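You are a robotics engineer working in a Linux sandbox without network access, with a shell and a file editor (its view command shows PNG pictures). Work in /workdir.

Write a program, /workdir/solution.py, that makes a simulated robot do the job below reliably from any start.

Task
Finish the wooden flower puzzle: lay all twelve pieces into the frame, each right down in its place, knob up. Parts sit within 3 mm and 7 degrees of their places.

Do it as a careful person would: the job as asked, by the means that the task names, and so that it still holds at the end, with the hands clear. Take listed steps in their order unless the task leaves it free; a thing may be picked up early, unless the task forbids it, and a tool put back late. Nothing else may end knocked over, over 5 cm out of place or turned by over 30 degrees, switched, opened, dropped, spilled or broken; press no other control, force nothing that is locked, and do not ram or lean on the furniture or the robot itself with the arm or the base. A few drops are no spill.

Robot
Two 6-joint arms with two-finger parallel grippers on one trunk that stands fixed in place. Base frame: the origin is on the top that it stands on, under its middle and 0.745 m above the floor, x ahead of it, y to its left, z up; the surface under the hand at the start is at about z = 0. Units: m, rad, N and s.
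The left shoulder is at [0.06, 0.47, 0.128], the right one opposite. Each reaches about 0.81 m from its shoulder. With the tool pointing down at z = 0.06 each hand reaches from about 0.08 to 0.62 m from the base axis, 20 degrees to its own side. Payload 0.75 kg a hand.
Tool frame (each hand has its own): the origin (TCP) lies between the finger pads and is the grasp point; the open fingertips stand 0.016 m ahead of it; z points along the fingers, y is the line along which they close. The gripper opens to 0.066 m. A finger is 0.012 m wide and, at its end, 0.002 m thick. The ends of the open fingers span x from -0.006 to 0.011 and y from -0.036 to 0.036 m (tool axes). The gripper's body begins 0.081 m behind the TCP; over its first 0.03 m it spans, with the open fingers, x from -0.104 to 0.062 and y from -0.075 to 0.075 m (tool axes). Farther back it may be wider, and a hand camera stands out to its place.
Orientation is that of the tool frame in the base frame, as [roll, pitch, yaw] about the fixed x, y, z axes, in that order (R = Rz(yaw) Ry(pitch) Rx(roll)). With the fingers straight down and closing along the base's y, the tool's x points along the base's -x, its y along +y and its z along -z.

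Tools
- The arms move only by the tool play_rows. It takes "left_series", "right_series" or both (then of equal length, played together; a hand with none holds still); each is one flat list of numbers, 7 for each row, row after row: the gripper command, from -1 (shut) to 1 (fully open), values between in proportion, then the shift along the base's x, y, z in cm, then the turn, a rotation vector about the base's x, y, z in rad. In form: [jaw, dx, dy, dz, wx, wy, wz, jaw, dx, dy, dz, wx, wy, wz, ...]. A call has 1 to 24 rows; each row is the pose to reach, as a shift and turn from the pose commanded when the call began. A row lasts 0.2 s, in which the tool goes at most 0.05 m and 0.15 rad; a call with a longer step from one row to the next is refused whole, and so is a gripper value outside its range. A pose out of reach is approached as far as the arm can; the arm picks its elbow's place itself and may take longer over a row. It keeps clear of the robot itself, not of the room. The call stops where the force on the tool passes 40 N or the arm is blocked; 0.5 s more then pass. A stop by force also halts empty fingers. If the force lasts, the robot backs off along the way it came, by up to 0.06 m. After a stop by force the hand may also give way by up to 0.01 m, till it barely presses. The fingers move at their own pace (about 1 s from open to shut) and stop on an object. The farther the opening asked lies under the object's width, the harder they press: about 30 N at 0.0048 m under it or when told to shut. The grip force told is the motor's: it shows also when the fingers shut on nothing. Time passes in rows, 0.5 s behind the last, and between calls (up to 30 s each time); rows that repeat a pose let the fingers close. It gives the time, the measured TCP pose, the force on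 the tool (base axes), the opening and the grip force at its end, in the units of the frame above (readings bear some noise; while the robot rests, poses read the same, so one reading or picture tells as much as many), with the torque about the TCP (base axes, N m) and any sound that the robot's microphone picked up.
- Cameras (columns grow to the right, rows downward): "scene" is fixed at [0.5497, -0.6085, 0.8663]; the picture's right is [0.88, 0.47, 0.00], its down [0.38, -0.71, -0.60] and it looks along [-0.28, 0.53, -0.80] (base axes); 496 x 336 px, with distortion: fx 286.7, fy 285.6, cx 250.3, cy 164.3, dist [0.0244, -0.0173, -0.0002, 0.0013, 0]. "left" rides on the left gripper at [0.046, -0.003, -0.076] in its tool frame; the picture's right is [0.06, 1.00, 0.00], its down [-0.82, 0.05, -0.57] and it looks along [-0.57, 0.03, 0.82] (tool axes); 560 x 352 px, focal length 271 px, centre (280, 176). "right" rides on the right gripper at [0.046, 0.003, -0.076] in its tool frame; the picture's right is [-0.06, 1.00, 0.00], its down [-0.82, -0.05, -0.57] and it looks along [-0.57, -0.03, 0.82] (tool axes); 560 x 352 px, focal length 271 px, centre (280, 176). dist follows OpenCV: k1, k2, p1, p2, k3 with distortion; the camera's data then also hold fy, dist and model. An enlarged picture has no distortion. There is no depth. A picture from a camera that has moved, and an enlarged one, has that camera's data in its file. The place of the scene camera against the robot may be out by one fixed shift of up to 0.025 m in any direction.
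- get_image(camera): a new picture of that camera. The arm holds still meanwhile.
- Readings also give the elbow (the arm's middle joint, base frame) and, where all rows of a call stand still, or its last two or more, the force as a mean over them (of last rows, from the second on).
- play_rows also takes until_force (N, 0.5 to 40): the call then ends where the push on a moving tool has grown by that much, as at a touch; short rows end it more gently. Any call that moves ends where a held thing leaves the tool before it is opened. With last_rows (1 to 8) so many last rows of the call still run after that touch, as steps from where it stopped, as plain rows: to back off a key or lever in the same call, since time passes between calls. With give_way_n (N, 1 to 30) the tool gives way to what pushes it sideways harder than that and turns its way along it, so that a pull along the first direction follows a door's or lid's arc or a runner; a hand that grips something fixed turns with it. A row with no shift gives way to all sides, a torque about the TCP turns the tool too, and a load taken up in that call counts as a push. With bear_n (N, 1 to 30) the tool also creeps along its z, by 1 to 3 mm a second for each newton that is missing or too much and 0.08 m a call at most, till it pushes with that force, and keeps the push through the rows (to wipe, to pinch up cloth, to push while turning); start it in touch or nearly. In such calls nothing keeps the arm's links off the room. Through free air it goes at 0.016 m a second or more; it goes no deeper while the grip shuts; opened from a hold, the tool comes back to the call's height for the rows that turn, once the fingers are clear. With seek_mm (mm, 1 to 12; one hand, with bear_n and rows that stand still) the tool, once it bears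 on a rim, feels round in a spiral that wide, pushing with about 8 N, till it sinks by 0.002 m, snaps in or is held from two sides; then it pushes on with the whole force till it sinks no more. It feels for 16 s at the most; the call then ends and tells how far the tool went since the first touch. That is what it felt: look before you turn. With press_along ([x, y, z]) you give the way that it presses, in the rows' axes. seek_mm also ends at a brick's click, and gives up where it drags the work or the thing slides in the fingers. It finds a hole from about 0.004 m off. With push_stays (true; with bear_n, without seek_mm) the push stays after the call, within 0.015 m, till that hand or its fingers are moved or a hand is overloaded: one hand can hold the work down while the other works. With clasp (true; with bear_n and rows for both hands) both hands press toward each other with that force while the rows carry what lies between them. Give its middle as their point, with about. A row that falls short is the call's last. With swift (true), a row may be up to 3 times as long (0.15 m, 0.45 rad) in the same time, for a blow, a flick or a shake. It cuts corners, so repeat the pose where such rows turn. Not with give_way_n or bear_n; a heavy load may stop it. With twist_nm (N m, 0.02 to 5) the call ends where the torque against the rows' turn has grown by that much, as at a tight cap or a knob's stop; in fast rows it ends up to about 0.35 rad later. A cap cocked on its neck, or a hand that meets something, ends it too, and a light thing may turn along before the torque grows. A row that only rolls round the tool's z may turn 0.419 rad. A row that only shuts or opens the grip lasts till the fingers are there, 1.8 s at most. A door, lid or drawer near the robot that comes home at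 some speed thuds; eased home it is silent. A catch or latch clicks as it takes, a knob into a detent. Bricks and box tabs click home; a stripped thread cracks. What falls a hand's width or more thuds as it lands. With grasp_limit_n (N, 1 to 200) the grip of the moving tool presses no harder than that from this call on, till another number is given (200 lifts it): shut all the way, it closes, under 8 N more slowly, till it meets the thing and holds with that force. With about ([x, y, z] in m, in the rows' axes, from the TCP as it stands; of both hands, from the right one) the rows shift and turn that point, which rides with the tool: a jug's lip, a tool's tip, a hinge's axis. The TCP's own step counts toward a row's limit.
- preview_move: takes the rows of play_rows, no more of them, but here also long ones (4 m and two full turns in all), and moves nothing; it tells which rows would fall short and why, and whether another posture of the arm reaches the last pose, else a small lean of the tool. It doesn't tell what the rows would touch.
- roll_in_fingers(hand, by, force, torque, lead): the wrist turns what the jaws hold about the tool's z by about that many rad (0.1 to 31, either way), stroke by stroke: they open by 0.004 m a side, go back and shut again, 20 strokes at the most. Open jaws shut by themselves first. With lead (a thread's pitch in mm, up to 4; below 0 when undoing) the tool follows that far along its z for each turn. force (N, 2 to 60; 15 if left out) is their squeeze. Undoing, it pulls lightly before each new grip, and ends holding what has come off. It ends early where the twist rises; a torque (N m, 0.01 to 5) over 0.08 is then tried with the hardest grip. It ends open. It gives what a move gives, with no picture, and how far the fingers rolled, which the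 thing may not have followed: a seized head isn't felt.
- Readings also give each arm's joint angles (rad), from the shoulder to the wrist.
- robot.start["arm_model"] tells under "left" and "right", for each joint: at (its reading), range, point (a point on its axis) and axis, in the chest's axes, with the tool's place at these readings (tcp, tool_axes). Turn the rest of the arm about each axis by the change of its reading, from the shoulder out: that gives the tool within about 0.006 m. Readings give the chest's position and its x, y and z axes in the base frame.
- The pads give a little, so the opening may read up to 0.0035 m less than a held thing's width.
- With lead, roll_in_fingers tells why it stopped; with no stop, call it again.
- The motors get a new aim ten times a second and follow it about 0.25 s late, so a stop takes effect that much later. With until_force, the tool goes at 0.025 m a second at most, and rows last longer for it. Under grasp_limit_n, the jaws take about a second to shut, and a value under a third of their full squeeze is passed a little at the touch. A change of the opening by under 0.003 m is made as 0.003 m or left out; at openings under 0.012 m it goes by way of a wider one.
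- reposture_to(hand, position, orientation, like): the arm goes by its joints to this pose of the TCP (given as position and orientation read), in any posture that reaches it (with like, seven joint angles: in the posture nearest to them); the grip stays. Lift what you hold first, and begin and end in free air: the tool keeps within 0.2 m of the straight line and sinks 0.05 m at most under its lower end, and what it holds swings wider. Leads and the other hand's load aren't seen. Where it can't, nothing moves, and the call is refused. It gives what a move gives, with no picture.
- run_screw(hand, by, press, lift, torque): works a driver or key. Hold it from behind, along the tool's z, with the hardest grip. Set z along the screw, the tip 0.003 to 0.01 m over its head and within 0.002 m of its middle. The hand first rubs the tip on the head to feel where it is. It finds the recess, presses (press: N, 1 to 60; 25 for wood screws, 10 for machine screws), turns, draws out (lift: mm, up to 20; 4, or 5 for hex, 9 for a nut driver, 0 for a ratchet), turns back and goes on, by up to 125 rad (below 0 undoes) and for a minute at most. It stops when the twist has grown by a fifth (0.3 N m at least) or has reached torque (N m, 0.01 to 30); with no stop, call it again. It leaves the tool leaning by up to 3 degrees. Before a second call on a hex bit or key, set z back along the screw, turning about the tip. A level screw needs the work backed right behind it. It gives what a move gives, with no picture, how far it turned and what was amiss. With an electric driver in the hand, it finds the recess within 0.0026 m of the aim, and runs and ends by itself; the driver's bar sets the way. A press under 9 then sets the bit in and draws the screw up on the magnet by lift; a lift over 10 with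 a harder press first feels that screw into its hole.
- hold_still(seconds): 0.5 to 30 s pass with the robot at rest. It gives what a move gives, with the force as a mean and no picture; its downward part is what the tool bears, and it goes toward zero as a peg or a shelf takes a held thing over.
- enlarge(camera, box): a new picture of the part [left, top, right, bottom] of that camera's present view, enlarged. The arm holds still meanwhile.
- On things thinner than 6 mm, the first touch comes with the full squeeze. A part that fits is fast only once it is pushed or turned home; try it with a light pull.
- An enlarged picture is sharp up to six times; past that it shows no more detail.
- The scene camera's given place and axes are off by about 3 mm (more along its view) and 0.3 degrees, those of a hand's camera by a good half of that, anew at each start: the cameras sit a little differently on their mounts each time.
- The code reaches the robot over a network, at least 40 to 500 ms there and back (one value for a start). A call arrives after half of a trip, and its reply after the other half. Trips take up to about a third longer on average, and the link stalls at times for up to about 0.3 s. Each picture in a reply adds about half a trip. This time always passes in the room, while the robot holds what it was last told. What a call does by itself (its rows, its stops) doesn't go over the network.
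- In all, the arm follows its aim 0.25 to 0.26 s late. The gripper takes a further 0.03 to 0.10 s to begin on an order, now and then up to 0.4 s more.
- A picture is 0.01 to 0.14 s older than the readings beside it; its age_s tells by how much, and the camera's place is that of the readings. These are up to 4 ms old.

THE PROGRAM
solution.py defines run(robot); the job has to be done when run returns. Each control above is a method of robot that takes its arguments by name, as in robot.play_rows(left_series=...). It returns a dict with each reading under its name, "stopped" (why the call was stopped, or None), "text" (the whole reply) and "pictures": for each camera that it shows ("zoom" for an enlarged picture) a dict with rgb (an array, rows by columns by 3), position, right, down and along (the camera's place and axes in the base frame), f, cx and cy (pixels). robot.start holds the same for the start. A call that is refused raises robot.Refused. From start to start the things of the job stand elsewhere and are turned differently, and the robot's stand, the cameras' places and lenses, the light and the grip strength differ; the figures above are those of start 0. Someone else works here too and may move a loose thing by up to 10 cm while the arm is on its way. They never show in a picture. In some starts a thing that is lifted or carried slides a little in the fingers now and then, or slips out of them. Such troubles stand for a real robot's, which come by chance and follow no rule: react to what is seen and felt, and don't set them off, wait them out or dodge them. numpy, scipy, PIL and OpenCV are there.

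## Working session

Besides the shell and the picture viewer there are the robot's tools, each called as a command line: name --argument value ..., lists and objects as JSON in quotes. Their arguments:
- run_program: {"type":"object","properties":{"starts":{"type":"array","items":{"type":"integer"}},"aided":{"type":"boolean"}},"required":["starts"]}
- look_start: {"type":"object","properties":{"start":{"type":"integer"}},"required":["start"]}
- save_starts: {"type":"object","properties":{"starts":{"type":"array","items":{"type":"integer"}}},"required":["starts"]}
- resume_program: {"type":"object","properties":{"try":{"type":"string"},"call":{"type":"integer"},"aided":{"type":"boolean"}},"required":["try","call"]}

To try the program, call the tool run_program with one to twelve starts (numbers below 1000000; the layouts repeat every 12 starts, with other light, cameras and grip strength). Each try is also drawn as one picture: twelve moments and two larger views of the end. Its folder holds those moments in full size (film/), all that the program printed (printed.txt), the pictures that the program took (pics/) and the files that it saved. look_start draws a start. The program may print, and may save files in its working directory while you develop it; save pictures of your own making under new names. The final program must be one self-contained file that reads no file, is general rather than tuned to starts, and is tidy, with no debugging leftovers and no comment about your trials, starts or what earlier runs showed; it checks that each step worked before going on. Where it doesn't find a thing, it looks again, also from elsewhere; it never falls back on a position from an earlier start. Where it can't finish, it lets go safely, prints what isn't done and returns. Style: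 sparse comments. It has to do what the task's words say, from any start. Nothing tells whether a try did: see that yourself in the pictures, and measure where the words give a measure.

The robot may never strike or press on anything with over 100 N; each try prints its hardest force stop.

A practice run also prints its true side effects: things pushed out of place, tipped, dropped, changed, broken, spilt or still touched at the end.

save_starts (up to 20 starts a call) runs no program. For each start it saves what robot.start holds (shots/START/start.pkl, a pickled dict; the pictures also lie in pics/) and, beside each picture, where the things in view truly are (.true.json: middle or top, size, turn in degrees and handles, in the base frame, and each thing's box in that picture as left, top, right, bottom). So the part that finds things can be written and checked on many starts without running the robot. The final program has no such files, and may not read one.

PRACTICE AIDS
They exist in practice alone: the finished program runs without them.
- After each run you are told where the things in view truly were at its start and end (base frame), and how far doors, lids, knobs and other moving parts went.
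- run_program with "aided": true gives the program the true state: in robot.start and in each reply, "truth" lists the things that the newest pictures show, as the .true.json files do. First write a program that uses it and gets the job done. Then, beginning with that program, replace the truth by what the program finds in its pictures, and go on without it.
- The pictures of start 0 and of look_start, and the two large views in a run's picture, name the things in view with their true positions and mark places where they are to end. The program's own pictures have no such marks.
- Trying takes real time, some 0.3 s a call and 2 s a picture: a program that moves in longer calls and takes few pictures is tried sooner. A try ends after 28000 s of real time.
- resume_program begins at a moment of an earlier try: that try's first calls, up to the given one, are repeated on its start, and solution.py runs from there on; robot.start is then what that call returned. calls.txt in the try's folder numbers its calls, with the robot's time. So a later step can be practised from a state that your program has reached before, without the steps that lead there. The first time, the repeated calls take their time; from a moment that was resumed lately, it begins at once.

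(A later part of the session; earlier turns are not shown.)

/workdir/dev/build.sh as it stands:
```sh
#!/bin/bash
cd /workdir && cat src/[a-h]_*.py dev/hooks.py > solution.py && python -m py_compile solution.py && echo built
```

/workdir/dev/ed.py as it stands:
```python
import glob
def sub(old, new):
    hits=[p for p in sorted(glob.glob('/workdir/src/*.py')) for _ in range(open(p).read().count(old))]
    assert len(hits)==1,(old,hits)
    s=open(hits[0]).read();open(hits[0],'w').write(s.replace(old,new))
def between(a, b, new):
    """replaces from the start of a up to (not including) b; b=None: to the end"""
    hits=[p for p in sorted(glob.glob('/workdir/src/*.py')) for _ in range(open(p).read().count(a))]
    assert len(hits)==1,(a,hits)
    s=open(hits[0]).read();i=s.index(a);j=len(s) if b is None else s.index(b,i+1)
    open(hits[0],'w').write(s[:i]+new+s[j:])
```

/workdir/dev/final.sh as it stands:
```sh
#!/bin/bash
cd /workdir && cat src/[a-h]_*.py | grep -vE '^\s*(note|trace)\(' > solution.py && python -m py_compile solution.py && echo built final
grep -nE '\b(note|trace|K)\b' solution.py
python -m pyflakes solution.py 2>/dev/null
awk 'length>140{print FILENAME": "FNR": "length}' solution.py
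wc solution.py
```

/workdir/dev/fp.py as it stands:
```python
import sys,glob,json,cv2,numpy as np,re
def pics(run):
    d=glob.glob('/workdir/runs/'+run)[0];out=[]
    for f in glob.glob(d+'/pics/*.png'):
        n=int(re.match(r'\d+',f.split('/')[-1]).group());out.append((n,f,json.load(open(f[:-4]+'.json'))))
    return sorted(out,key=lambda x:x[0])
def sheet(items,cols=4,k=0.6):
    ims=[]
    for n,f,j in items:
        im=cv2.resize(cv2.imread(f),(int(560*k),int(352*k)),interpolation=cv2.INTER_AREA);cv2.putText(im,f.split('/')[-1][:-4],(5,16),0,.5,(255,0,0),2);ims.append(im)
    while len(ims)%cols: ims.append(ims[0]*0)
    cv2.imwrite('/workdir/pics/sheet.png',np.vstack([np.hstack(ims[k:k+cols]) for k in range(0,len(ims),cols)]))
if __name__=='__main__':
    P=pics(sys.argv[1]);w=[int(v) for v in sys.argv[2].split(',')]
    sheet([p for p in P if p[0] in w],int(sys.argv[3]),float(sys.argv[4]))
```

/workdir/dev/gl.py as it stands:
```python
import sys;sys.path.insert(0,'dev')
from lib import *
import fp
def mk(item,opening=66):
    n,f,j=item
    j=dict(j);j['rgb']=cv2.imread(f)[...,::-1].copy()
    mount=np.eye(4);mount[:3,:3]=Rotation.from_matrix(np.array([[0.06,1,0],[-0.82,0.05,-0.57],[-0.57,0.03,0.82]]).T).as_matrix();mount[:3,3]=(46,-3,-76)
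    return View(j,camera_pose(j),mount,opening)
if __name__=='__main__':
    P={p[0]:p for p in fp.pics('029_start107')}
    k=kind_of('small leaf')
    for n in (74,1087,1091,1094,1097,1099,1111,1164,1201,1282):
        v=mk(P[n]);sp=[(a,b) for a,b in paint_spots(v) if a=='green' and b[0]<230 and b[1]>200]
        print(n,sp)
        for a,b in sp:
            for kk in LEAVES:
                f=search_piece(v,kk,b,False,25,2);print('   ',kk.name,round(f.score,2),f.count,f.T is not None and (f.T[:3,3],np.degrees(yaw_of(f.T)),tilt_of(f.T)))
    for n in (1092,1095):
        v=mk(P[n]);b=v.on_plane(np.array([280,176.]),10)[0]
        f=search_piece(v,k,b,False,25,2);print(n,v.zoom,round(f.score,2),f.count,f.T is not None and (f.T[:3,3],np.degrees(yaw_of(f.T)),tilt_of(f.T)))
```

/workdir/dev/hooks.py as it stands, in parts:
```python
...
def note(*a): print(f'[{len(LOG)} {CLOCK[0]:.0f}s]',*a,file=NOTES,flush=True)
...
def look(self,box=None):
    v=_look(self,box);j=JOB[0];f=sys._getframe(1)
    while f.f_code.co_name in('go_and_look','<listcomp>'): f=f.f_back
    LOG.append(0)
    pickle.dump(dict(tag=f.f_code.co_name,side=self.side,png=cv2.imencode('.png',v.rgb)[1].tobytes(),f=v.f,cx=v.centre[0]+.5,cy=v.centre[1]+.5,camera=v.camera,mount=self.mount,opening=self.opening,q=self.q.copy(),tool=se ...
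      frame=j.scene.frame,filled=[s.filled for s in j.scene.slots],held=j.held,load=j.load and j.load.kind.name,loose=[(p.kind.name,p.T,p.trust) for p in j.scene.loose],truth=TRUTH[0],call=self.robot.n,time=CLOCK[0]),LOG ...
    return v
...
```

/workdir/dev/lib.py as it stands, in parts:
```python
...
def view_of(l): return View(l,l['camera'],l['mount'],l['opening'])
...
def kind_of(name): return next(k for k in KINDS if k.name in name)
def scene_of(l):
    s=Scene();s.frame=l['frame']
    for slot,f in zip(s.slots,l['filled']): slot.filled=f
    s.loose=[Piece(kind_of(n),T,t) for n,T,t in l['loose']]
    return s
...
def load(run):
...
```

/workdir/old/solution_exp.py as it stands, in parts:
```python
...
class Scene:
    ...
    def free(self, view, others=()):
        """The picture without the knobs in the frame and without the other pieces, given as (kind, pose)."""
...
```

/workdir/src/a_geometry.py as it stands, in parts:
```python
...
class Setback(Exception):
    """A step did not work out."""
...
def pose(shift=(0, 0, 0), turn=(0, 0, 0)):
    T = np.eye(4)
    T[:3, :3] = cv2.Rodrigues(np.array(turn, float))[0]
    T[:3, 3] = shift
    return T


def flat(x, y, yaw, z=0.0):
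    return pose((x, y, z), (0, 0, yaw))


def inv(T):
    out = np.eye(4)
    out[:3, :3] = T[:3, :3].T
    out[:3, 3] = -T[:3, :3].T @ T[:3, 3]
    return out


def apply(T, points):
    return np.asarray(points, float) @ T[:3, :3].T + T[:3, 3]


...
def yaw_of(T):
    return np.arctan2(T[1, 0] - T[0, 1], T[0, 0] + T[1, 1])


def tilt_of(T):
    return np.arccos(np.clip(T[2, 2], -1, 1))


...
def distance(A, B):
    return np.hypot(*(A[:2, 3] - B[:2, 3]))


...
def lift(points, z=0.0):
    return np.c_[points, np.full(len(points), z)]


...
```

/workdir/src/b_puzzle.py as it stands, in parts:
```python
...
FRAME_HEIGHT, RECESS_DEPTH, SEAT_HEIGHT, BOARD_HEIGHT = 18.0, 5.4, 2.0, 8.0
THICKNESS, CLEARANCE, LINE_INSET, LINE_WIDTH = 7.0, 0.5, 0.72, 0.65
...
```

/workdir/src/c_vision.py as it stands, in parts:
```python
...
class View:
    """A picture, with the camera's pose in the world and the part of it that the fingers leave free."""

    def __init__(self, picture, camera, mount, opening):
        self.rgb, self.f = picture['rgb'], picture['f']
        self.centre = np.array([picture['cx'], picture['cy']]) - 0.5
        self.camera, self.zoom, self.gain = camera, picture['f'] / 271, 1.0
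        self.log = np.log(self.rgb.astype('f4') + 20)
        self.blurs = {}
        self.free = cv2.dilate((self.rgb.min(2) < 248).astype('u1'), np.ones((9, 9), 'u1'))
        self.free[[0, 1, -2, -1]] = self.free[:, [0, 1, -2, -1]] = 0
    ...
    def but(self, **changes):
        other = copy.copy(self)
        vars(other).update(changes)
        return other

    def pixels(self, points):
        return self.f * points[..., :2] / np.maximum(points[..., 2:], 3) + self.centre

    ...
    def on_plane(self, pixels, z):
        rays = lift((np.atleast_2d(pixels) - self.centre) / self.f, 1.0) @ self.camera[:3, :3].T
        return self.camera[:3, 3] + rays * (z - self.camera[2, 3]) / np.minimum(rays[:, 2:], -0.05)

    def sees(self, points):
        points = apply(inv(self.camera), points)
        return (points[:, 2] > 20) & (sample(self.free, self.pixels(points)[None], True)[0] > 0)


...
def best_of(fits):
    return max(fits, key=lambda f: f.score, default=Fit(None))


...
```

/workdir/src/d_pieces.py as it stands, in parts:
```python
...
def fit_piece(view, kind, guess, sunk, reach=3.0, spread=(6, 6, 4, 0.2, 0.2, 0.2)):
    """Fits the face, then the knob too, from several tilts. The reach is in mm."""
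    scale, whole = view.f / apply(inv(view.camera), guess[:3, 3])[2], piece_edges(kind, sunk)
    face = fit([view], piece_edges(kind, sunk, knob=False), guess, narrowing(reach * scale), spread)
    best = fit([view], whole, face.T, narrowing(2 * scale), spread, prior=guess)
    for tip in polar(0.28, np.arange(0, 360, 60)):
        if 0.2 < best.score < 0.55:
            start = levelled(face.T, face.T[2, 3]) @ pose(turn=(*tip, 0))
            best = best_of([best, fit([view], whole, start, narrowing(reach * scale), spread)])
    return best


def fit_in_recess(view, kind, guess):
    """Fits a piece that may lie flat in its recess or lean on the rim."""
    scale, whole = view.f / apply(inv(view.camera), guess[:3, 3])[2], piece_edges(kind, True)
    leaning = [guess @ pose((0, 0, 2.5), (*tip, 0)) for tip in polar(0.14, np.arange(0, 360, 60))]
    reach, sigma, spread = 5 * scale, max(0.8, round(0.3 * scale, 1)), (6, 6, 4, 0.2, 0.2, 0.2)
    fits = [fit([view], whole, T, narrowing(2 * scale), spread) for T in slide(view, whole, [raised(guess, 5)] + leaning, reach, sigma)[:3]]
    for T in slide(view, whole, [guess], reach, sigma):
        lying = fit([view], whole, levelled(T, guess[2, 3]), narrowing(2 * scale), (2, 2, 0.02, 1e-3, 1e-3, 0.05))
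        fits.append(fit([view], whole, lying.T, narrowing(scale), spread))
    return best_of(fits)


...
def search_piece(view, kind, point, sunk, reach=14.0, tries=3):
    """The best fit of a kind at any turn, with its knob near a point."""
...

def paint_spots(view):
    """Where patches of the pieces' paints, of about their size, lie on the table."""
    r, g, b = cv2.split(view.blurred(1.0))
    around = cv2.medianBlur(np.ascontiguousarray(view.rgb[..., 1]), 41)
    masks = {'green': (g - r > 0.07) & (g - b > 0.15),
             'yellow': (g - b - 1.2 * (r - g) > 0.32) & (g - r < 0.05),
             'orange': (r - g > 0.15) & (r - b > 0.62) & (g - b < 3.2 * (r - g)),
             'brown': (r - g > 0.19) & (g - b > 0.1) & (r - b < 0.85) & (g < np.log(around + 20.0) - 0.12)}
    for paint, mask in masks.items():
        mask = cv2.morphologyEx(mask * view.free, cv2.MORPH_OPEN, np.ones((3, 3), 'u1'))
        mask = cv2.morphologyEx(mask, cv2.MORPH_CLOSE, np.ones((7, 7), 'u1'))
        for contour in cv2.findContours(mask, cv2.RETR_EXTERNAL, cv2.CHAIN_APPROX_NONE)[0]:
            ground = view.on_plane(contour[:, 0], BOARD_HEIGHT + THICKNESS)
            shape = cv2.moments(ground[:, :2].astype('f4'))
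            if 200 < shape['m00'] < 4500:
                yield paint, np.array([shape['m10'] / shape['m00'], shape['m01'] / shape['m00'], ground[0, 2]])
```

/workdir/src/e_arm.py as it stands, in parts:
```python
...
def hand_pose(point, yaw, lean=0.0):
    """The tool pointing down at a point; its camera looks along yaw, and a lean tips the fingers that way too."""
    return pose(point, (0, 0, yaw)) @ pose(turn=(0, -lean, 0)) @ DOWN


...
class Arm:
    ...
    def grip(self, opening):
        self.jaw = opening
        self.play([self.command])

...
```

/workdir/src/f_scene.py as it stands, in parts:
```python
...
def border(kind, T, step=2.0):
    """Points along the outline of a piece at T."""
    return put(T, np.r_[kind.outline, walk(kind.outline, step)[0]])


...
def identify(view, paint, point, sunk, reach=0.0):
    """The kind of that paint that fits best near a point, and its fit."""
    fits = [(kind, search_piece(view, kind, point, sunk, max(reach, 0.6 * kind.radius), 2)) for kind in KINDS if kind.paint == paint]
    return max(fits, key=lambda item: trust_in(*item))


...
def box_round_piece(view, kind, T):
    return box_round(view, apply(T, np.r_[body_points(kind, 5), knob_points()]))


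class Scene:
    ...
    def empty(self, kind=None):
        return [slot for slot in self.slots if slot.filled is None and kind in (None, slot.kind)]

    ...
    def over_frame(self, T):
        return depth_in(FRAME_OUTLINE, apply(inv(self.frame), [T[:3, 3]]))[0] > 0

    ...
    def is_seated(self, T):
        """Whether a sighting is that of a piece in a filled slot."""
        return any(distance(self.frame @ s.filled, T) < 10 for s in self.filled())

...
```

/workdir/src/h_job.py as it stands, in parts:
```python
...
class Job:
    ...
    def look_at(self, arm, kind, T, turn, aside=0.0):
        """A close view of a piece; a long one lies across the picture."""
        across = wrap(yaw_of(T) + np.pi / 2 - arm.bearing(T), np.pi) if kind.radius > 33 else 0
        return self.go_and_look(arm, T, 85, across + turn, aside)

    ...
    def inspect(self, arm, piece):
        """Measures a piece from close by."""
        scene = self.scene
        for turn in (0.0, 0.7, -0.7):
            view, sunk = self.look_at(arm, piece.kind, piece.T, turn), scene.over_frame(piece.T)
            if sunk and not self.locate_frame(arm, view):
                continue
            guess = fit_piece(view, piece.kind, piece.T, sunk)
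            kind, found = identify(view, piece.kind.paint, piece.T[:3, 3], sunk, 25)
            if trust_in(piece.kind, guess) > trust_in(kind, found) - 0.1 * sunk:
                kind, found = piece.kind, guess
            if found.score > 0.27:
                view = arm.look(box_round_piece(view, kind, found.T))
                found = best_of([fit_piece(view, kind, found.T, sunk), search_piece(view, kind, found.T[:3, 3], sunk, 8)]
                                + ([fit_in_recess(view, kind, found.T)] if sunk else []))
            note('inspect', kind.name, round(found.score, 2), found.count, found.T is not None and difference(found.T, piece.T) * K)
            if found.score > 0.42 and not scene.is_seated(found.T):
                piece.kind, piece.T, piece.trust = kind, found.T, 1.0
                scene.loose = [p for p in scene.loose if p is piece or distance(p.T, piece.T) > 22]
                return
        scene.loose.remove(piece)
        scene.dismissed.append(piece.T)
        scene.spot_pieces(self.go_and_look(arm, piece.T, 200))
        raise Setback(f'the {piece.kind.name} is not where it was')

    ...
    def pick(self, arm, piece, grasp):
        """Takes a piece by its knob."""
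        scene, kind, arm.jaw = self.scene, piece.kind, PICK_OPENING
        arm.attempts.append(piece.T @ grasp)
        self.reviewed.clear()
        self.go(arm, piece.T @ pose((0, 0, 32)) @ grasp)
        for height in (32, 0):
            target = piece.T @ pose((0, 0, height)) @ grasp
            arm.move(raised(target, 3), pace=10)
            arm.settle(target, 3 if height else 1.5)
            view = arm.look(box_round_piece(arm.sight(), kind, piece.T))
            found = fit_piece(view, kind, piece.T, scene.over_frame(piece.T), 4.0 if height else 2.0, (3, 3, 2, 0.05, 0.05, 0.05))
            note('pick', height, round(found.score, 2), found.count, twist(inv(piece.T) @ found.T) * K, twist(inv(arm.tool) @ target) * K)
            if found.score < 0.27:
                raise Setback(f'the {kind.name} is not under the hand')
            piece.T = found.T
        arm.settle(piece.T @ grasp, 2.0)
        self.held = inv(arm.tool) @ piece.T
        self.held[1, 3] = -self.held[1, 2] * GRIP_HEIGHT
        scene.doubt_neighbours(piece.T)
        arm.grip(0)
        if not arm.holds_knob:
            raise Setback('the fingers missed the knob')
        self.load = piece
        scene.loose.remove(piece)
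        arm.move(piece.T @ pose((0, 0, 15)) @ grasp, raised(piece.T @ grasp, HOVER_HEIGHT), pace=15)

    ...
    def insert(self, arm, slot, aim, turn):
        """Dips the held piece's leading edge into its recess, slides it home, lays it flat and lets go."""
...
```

View /workdir/pics/sheet.png

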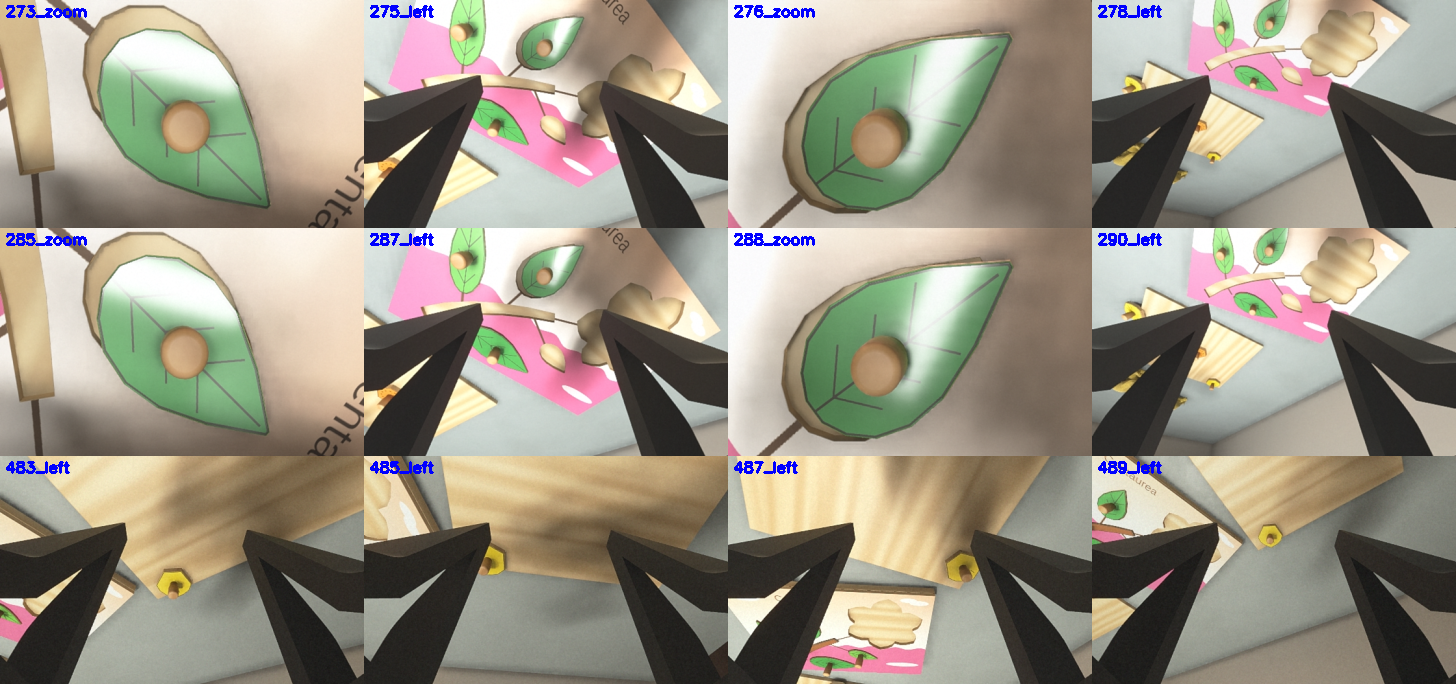

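```bash
cd /workdir && python - <<'EOF'
import sys;sys.path.insert(0,'/workdir/dev')
from fp import *
P=pics('029_start105')
items=[p for p in P if 205<p[0]<272]
print([p[0] for p in items])
sheet(items[-24:],4,0.62)
EOF
cat > dev/gl4.py <<'EOF'
import sys;sys.path.insert(0,'dev')
from gl import *
P=fp.pics('029_start105')
k=kind_of('broad leaf')
for it in [p for p in P if 255<p[0]<292 and 'zoom' in p[1]]:
    v=mk(it);b=v.on_plane(np.array([280,176.]),25)[0]
    for g in (1,2,3):
        w=v.but(gain=g)
        f=search_piece(w,k,b,True,20,2);f2=search_piece(w,k,b,False,20,2)
        print(it[0],g,round(v.zoom,1),round(float(f.score),2),f.count,f.T is not None and (f.T[:3,3],round(np.degrees(yaw_of(f.T))),round(tilt_of(f.T),2)),'| unsunk',round(float(f2.score),2),f2.T is not None and (f2.T[:3,3],round(tilt_of(f2.T),2)))
EOF
python dev/gl4.py
```

```text
[208, 213, 214, 222, 223, 224, 261, 262, 264, 265, 269, 270]
262 1 4.2 0.54 112 (array([367.9 ,  -1.18,  20.54]), 92, np.float64(0.19)) | unsunk 0.5 (array([367.78,  -1.15,  20.82]), np.float64(0.19))
262 2 4.2 0.55 112 (array([367.89,  -1.18,  20.54]), 92, np.float64(0.19)) | unsunk 0.5 (array([367.76,  -1.14,  20.83]), np.float64(0.19))
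262 3 4.2 0.55 112 (array([367.89,  -1.18,  20.54]), 92, np.float64(0.19)) | unsunk 0.5 (array([367.76,  -1.14,  20.83]), np.float64(0.19))
265 1 4.0 0.51 113 (array([362.78,  -2.61,  18.29]), 92, np.float64(0.18)) | unsunk 0.46 (array([362.76,  -2.63,  18.5 ]), np.float64(0.18))
265 2 4.0 0.55 113 (array([362.78,  -2.61,  18.3 ]), 92, np.float64(0.18)) | unsunk 0.5 (array([362.76,  -2.63,  18.48]), np.float64(0.18))
265 3 4.0 0.55 113 (array([362.78,  -2.61,  18.3 ]), 92, np.float64(0.18)) | unsunk 0.5 (array([362.76,  -2.63,  18.48]), np.float64(0.18))
270 1 3.7 0.41 118 (array([364.43,   0.6 ,  26.5 ]), 89, np.float64(0.22)) | unsunk 0.38 (array([364.09,   0.59,  27.37]), np.float64(0.22))
270 2 3.7 0.48 118 (array([364.43,   0.6 ,  26.49]), 89, np.float64(0.22)) | unsunk 0.43 (array([364.09,   0.6 ,  27.37]), np.float64(0.22))
270 3 3.7 0.48 118 (array([364.43,   0.6 ,  26.49]), 89, np.float64(0.22)) | unsunk 0.43 (array([364.09,   0.6 ,  27.37]), np.float64(0.22))
273 1 3.0 0.34 115 (array([365.32,   1.  ,  27.79]), 89, np.float64(0.22)) | unsunk 0.35 (array([365.11,   1.14,  28.98]), np.float64(0.18))
273 2 3.0 0.4 115 (array([365.33,   1.  ,  27.76]), 89, np.float64(0.22)) | unsunk 0.41 (array([365.34,   1.1 ,  27.91]), np.float64(0.22))
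273 3 3.0 0.4 115 (array([365.33,   1.  ,  27.76]), 89, np.float64(0.22)) | unsunk 0.41 (array([365.34,   1.1 ,  27.91]), np.float64(0.22))
276 1 3.4 0.37 118 (array([362.19,   1.27,  27.73]), 90, np.float64(0.21)) | unsunk 0.39 (array([362.3 ,   1.19,  27.58]), np.float64(0.22))
276 2 3.4 0.42 118 (array([362.2 ,   1.25,  27.7 ]), 90, np.float64(0.21)) | unsunk 0.46 (array([362.3 ,   1.19,  27.58]), np.float64(0.22))
276 3 3.4 0.42 118 (array([362.2 ,   1.25,  27.7 ]), 90, np.float64(0.21)) | unsunk 0.46 (array([362.3 ,   1.19,  27.58]), np.float64(0.22))
282 1 3.8 0.39 118 (array([364.38,   0.59,  26.54]), 89, np.float64(0.22)) | unsunk 0.35 (array([363.99,   0.57,  27.56]), np.float64(0.22))
282 2 3.8 0.47 118 (array([364.38,   0.59,  26.54]), 89, np.float64(0.22)) | unsunk 0.42 (array([363.99,   0.57,  27.57]), np.float64(0.22))
282 3 3.8 0.47 118 (array([364.38,   0.59,  26.54]), 89, np.float64(0.22)) | unsunk 0.42 (array([363.99,   0.57,  27.57]), np.float64(0.22))
285 1 3.1 0.34 115 (array([365.57,   0.98,  27.9 ]), 89, np.float64(0.22)) | unsunk 0.35 (array([365.59,   1.09,  27.99]), np.float64(0.23))
285 2 3.1 0.39 115 (array([365.58,   0.98,  27.87]), 89, np.float64(0.22)) | unsunk 0.41 (array([365.59,   1.09,  27.99]), np.float64(0.23))
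285 3 3.1 0.39 115 (array([365.58,   0.98,  27.87]), 89, np.float64(0.22)) | unsunk 0.41 (array([365.59,   1.09,  27.99]), np.float64(0.23))
288 1 3.4 0.38 118 (array([362.06,   1.32,  27.96]), 90, np.float64(0.21)) | unsunk 0.4 (array([362.17,   1.24,  27.8 ]), np.float64(0.22))
288 2 3.4 0.42 118 (array([362.07,   1.31,  27.93]), 90, np.float64(0.21)) | unsunk 0.47 (array([362.17,   1.24,  27.78]), np.float64(0.22))
288 3 3.4 0.42 118 (array([362.07,   1.31,  27.93]), 90, np.float64(0.21)) | unsunk 0.47 (array([362.17,   1.24,  27.78]), np.float64(0.22))
```

View /workdir/pics/sheet.png

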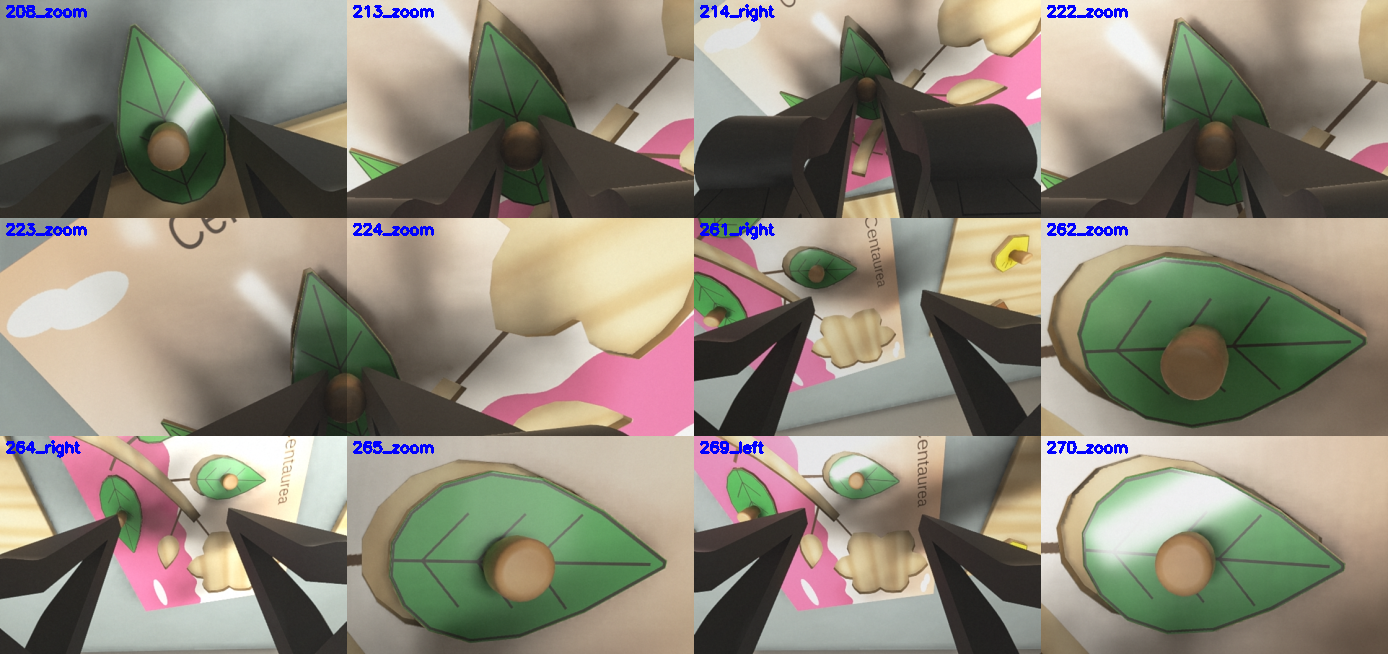

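```bash
cd /workdir && cat > dev/evz.py <<'EOF'
import sys;sys.path.insert(0,'/workdir/dev')
from lib import *
from multiprocessing import Pool
cv2.setNumThreads(1)
G=(1,2,3)
def one(run):
    L=load(run);out=[];rng=np.random.default_rng(0)
    for i,l in enumerate(L):
        if l['frame'] is None: continue
        s=scene_of(l)
        if l['tag']=='pick':
            v=view_of(l)
            c=[p for p in s.loose if p.trust==1]
            if not c: continue
            p=min(c,key=lambda p:distance(p.T,l['tool']));sunk=s.over_frame(p.T)
            a=(4.0,(3,3,2,.05,.05,.05))
            out.append(('pick',run,i,[fit_piece(v.but(gain=g),p.kind,p.T,sunk,*a).score for g in G]))
            d=rng.uniform(10,40);an=rng.uniform(0,7)
            T=p.T@flat(d*np.cos(an),d*np.sin(an),rng.uniform(-.5,.5))
            fs=[fit_piece(v.but(gain=g),p.kind,T,sunk,*a) for g in G]
            out.append(('pickfalse',run,i,[f.score*(distance(f.T,p.T)>4) for f in fs]))
        if l['tag'] in('check','inspect','line_up'):
            v=view_of(l)
            if l['tag']=='line_up' and i%3: continue
            for sl in s.empty():
                T=s.frame@sl.place
                if v.sees(apply(T,lift(border(sl.kind,np.eye(4))))).mean()<0.55: continue
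                if any(distance(p.T,T)<45 for p in s.loose) or l['load'] and distance(l['tool'],T)<60: continue
                fs=[best_of([fit_piece(v.but(gain=g),sl.kind,T,True),fit_in_recess(v.but(gain=g),sl.kind,T),search_piece(v.but(gain=g),sl.kind,T[:3,3],True,8)]) for g in G]
                out.append(('empty '+sl.kind.paint,run,i,[f.score*(f.T is not None and not s.is_seated(f.T)) for f in fs]))
    return out
runs=[r.split('/')[-1] for r in sorted(glob.glob('/workdir/runs/02[78]_*'))]
with Pool(2) as p: R=sum(p.map(one,runs,1),[])
pickle.dump(R,open('/workdir/dev/evz.pkl','wb'))
for tag in sorted({r[0] for r in R}):
    a=np.array([r[3] for r in R if r[0]==tag]);print(tag,len(a));print(np.percentile(a,[0,1,2,5,10,50,90,98,100],axis=0).T)
EOF
export OMP_NUM_THREADS=1 OPENBLAS_NUM_THREADS=1; time python dev/evz.py
```

```text
empty green 9
[[0.11 0.11 0.12 0.13 0.14 0.2  0.28 0.35 0.37]
 [0.17 0.18 0.18 0.19 0.21 0.32 0.38 0.39 0.4 ]
 [0.21 0.22 0.22 0.23 0.25 0.33 0.41 0.44 0.45]]
empty orange 14
[[0.01 0.01 0.01 0.02 0.02 0.13 0.25 0.31 0.33]
 [0.03 0.03 0.03 0.03 0.05 0.21 0.34 0.38 0.39]
 [0.04 0.04 0.04 0.05 0.07 0.24 0.38 0.4  0.4 ]]
empty yellow 33
[[0.   0.   0.   0.01 0.05 0.16 0.25 0.29 0.3 ]
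 [0.01 0.01 0.01 0.01 0.09 0.22 0.31 0.35 0.35]
 [0.01 0.01 0.01 0.02 0.12 0.25 0.35 0.37 0.37]]
pick 333
[[0.   0.27 0.3  0.4  0.45 0.61 0.72 0.75 0.78]
 [0.01 0.33 0.39 0.45 0.49 0.61 0.72 0.75 0.78]
 [0.01 0.33 0.39 0.45 0.49 0.61 0.72 0.75 0.78]]
pickfalse 333
[[0.   0.   0.   0.01 0.02 0.04 0.09 0.15 0.29]
 [0.   0.   0.01 0.02 0.03 0.07 0.13 0.25 0.37]
 [0.   0.01 0.02 0.03 0.04 0.08 0.15 0.28 0.4 ]]
real	1m33.234s
user	2m46.339s
sys	0m3.641s
```

```bash
cd /workdir && rm dev/loose.pkl && python - <<'EOF'
import sys;sys.path.insert(0,'dev')
from ed import *
sub('''    """A picture, with the camera's pose in the world and the part of it that the fingers leave free."""''',
    '''    """A picture, with the camera's pose in the world and the part of it that the fingers leave free.
    Where glare pales a model's edges, their contrast is raised by up to `gain`."""''')
sub('''    """Fits the face, then the knob too, from several tilts. The reach is in mm."""
''','''    """Fits the face, then the knob too, from several tilts. The reach is in mm."""
    view = view.but(gain=2.0)
''')
sub('''    """Fits a piece that may lie flat in its recess or lean on the rim."""
''','''    """Fits a piece that may lie flat in its recess or lean on the rim."""
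    view = view.but(gain=2.0)
''')
sub('''def paint_spots(view):''','''def refit_piece(view, kind, guess, sunk):
    """The best fit near a guess, whatever the piece rests on."""
    pixel = view.pixels(apply(inv(view.camera), guess[:3, 3]))
    heights = [guess[2, 3]] if sunk else [THICKNESS, BOARD_HEIGHT + THICKNESS]
    fits = [search_piece(view, kind, view.on_plane(pixel, z)[0], sunk, 8) for z in heights]
    return best_of(fits + [fit_piece(view, kind, guess, sunk)] + ([fit_in_recess(view, kind, guess)] if sunk else []))


def paint_spots(view):''')
between('''            if found.score > 0.27:
                view = arm.look(box_round_piece(view, kind, found.T))''','''            note('inspect\'''','''            if found.score > 0.25:
                found = refit_piece(arm.look(box_round_piece(view, kind, found.T)), kind, found.T, sunk)
''')
sub('''        for turn in (0.0, 0.7, -0.7):
            view, sunk = self.look_at(arm, piece.kind, piece.T, turn), scene.over_frame(piece.T)''',
'''        for turn, aside in ((0, 0), (0.7, 30), (-0.7, -30), (1.4, -45), (-1.4, 45)):
            view, sunk = self.look_at(arm, piece.kind, piece.T, turn, aside), scene.over_frame(piece.T)''')
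sub('''        for back, lean in product((0, 30, -30, 60, 100, 150), (0, 0.2, -0.2, 0.4, -0.4)):
            T = outward_at @ pose((-back, 0, 0), (0, -lean, 0)) @ flat(0, 0, turn) @ hand_pose((10, aside, height), 0)''',
'''        for share, back, lean in product((1, 0.5, 0), (0, 30, -30, 60, 100, 150), (0, 0.2, -0.2, 0.4, -0.4)):
            T = outward_at @ pose((-back, 0, 0), (0, -lean, 0)) @ flat(0, 0, share * turn) @ hand_pose((10, share * aside, height), 0)''')
sub('''            if found.score < 0.27:
                raise Setback(f'the {kind.name} is not under the hand')''','''            if found.score < 0.3:
                raise Setback(f'the {kind.name} is not under the hand')''')
sub('''        arm.grip(0)
        if not arm.holds_knob:
            raise Setback('the fingers missed the knob')
        self.load = piece
        scene.loose.remove(piece)
''','''        arm.grip(0)
        self.load = piece
        scene.loose.remove(piece)
        if not arm.holds_knob:
            raise Setback('the fingers missed the knob')
''')
sub('''        scene, turn = self.scene, self.survey_turns.pop(0)
''','''        scene, turn = self.scene, self.survey_turns.pop(0)
        scene.dismissed.clear()
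''')
EOF
sed -n '/def inspect/,/def check/p' src/h_job.py; dev/final.sh
cat > dev/gl5.py <<'EOF'
import sys;sys.path.insert(0,'dev')
from gl import *
P={p[0]:p for p in fp.pics('029_start107')}
k=kind_of('small leaf')
for a,b in ((1091,1092),(1094,1095)):
    kind,f=identify(mk(P[a]),'green',np.array([162,299,15.]),False,25);g=refit_piece(mk(P[b]),kind,f.T,False)
    print(kind.name,f.score,f.T[:3,3],g.score,g.T[:3,3])
EOF
python dev/gl5.py
```

```text
    def inspect(self, arm, piece):
        """Measures a piece from close by."""
        scene = self.scene
        for turn, aside in ((0, 0), (0.7, 30), (-0.7, -30), (1.4, -45), (-1.4, 45)):
            view, sunk = self.look_at(arm, piece.kind, piece.T, turn, aside), scene.over_frame(piece.T)
            if sunk and not self.locate_frame(arm, view):
                continue
            guess = fit_piece(view, piece.kind, piece.T, sunk)
            kind, found = identify(view, piece.kind.paint, piece.T[:3, 3], sunk, 25)
            if trust_in(piece.kind, guess) > trust_in(kind, found) - 0.1 * sunk:
                kind, found = piece.kind, guess
            if found.score > 0.25:
                found = refit_piece(arm.look(box_round_piece(view, kind, found.T)), kind, found.T, sunk)
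            note('inspect', kind.name, round(found.score, 2), found.count, found.T is not None and difference(found.T, piece.T) * K)
            if found.score > 0.42 and not scene.is_seated(found.T):
                piece.kind, piece.T, piece.trust = kind, found.T, 1.0
                scene.loose = [p for p in scene.loose if p is piece or distance(p.T, piece.T) > 22]
                return
        scene.loose.remove(piece)
        scene.dismissed.append(piece.T)
        scene.spot_pieces(self.go_and_look(arm, piece.T, 200))
        raise Setback(f'the {piece.kind.name} is not where it was')

    def check(self, slots):
built final
 1690 10095 82331 solution.py
small leaf 0.5265624784981754 [162.53 298.04  12.72] 0.5030998763605731 [162.99 296.71   8.33]
small leaf 0.6056008655746805 [161.96 298.38   9.85] 0.4741569159109682 [162.4  298.12   8.04]
```

```bash
cd /workdir && cp solution.py backup/final_2.py && dev/build.sh
```

```text
built
```

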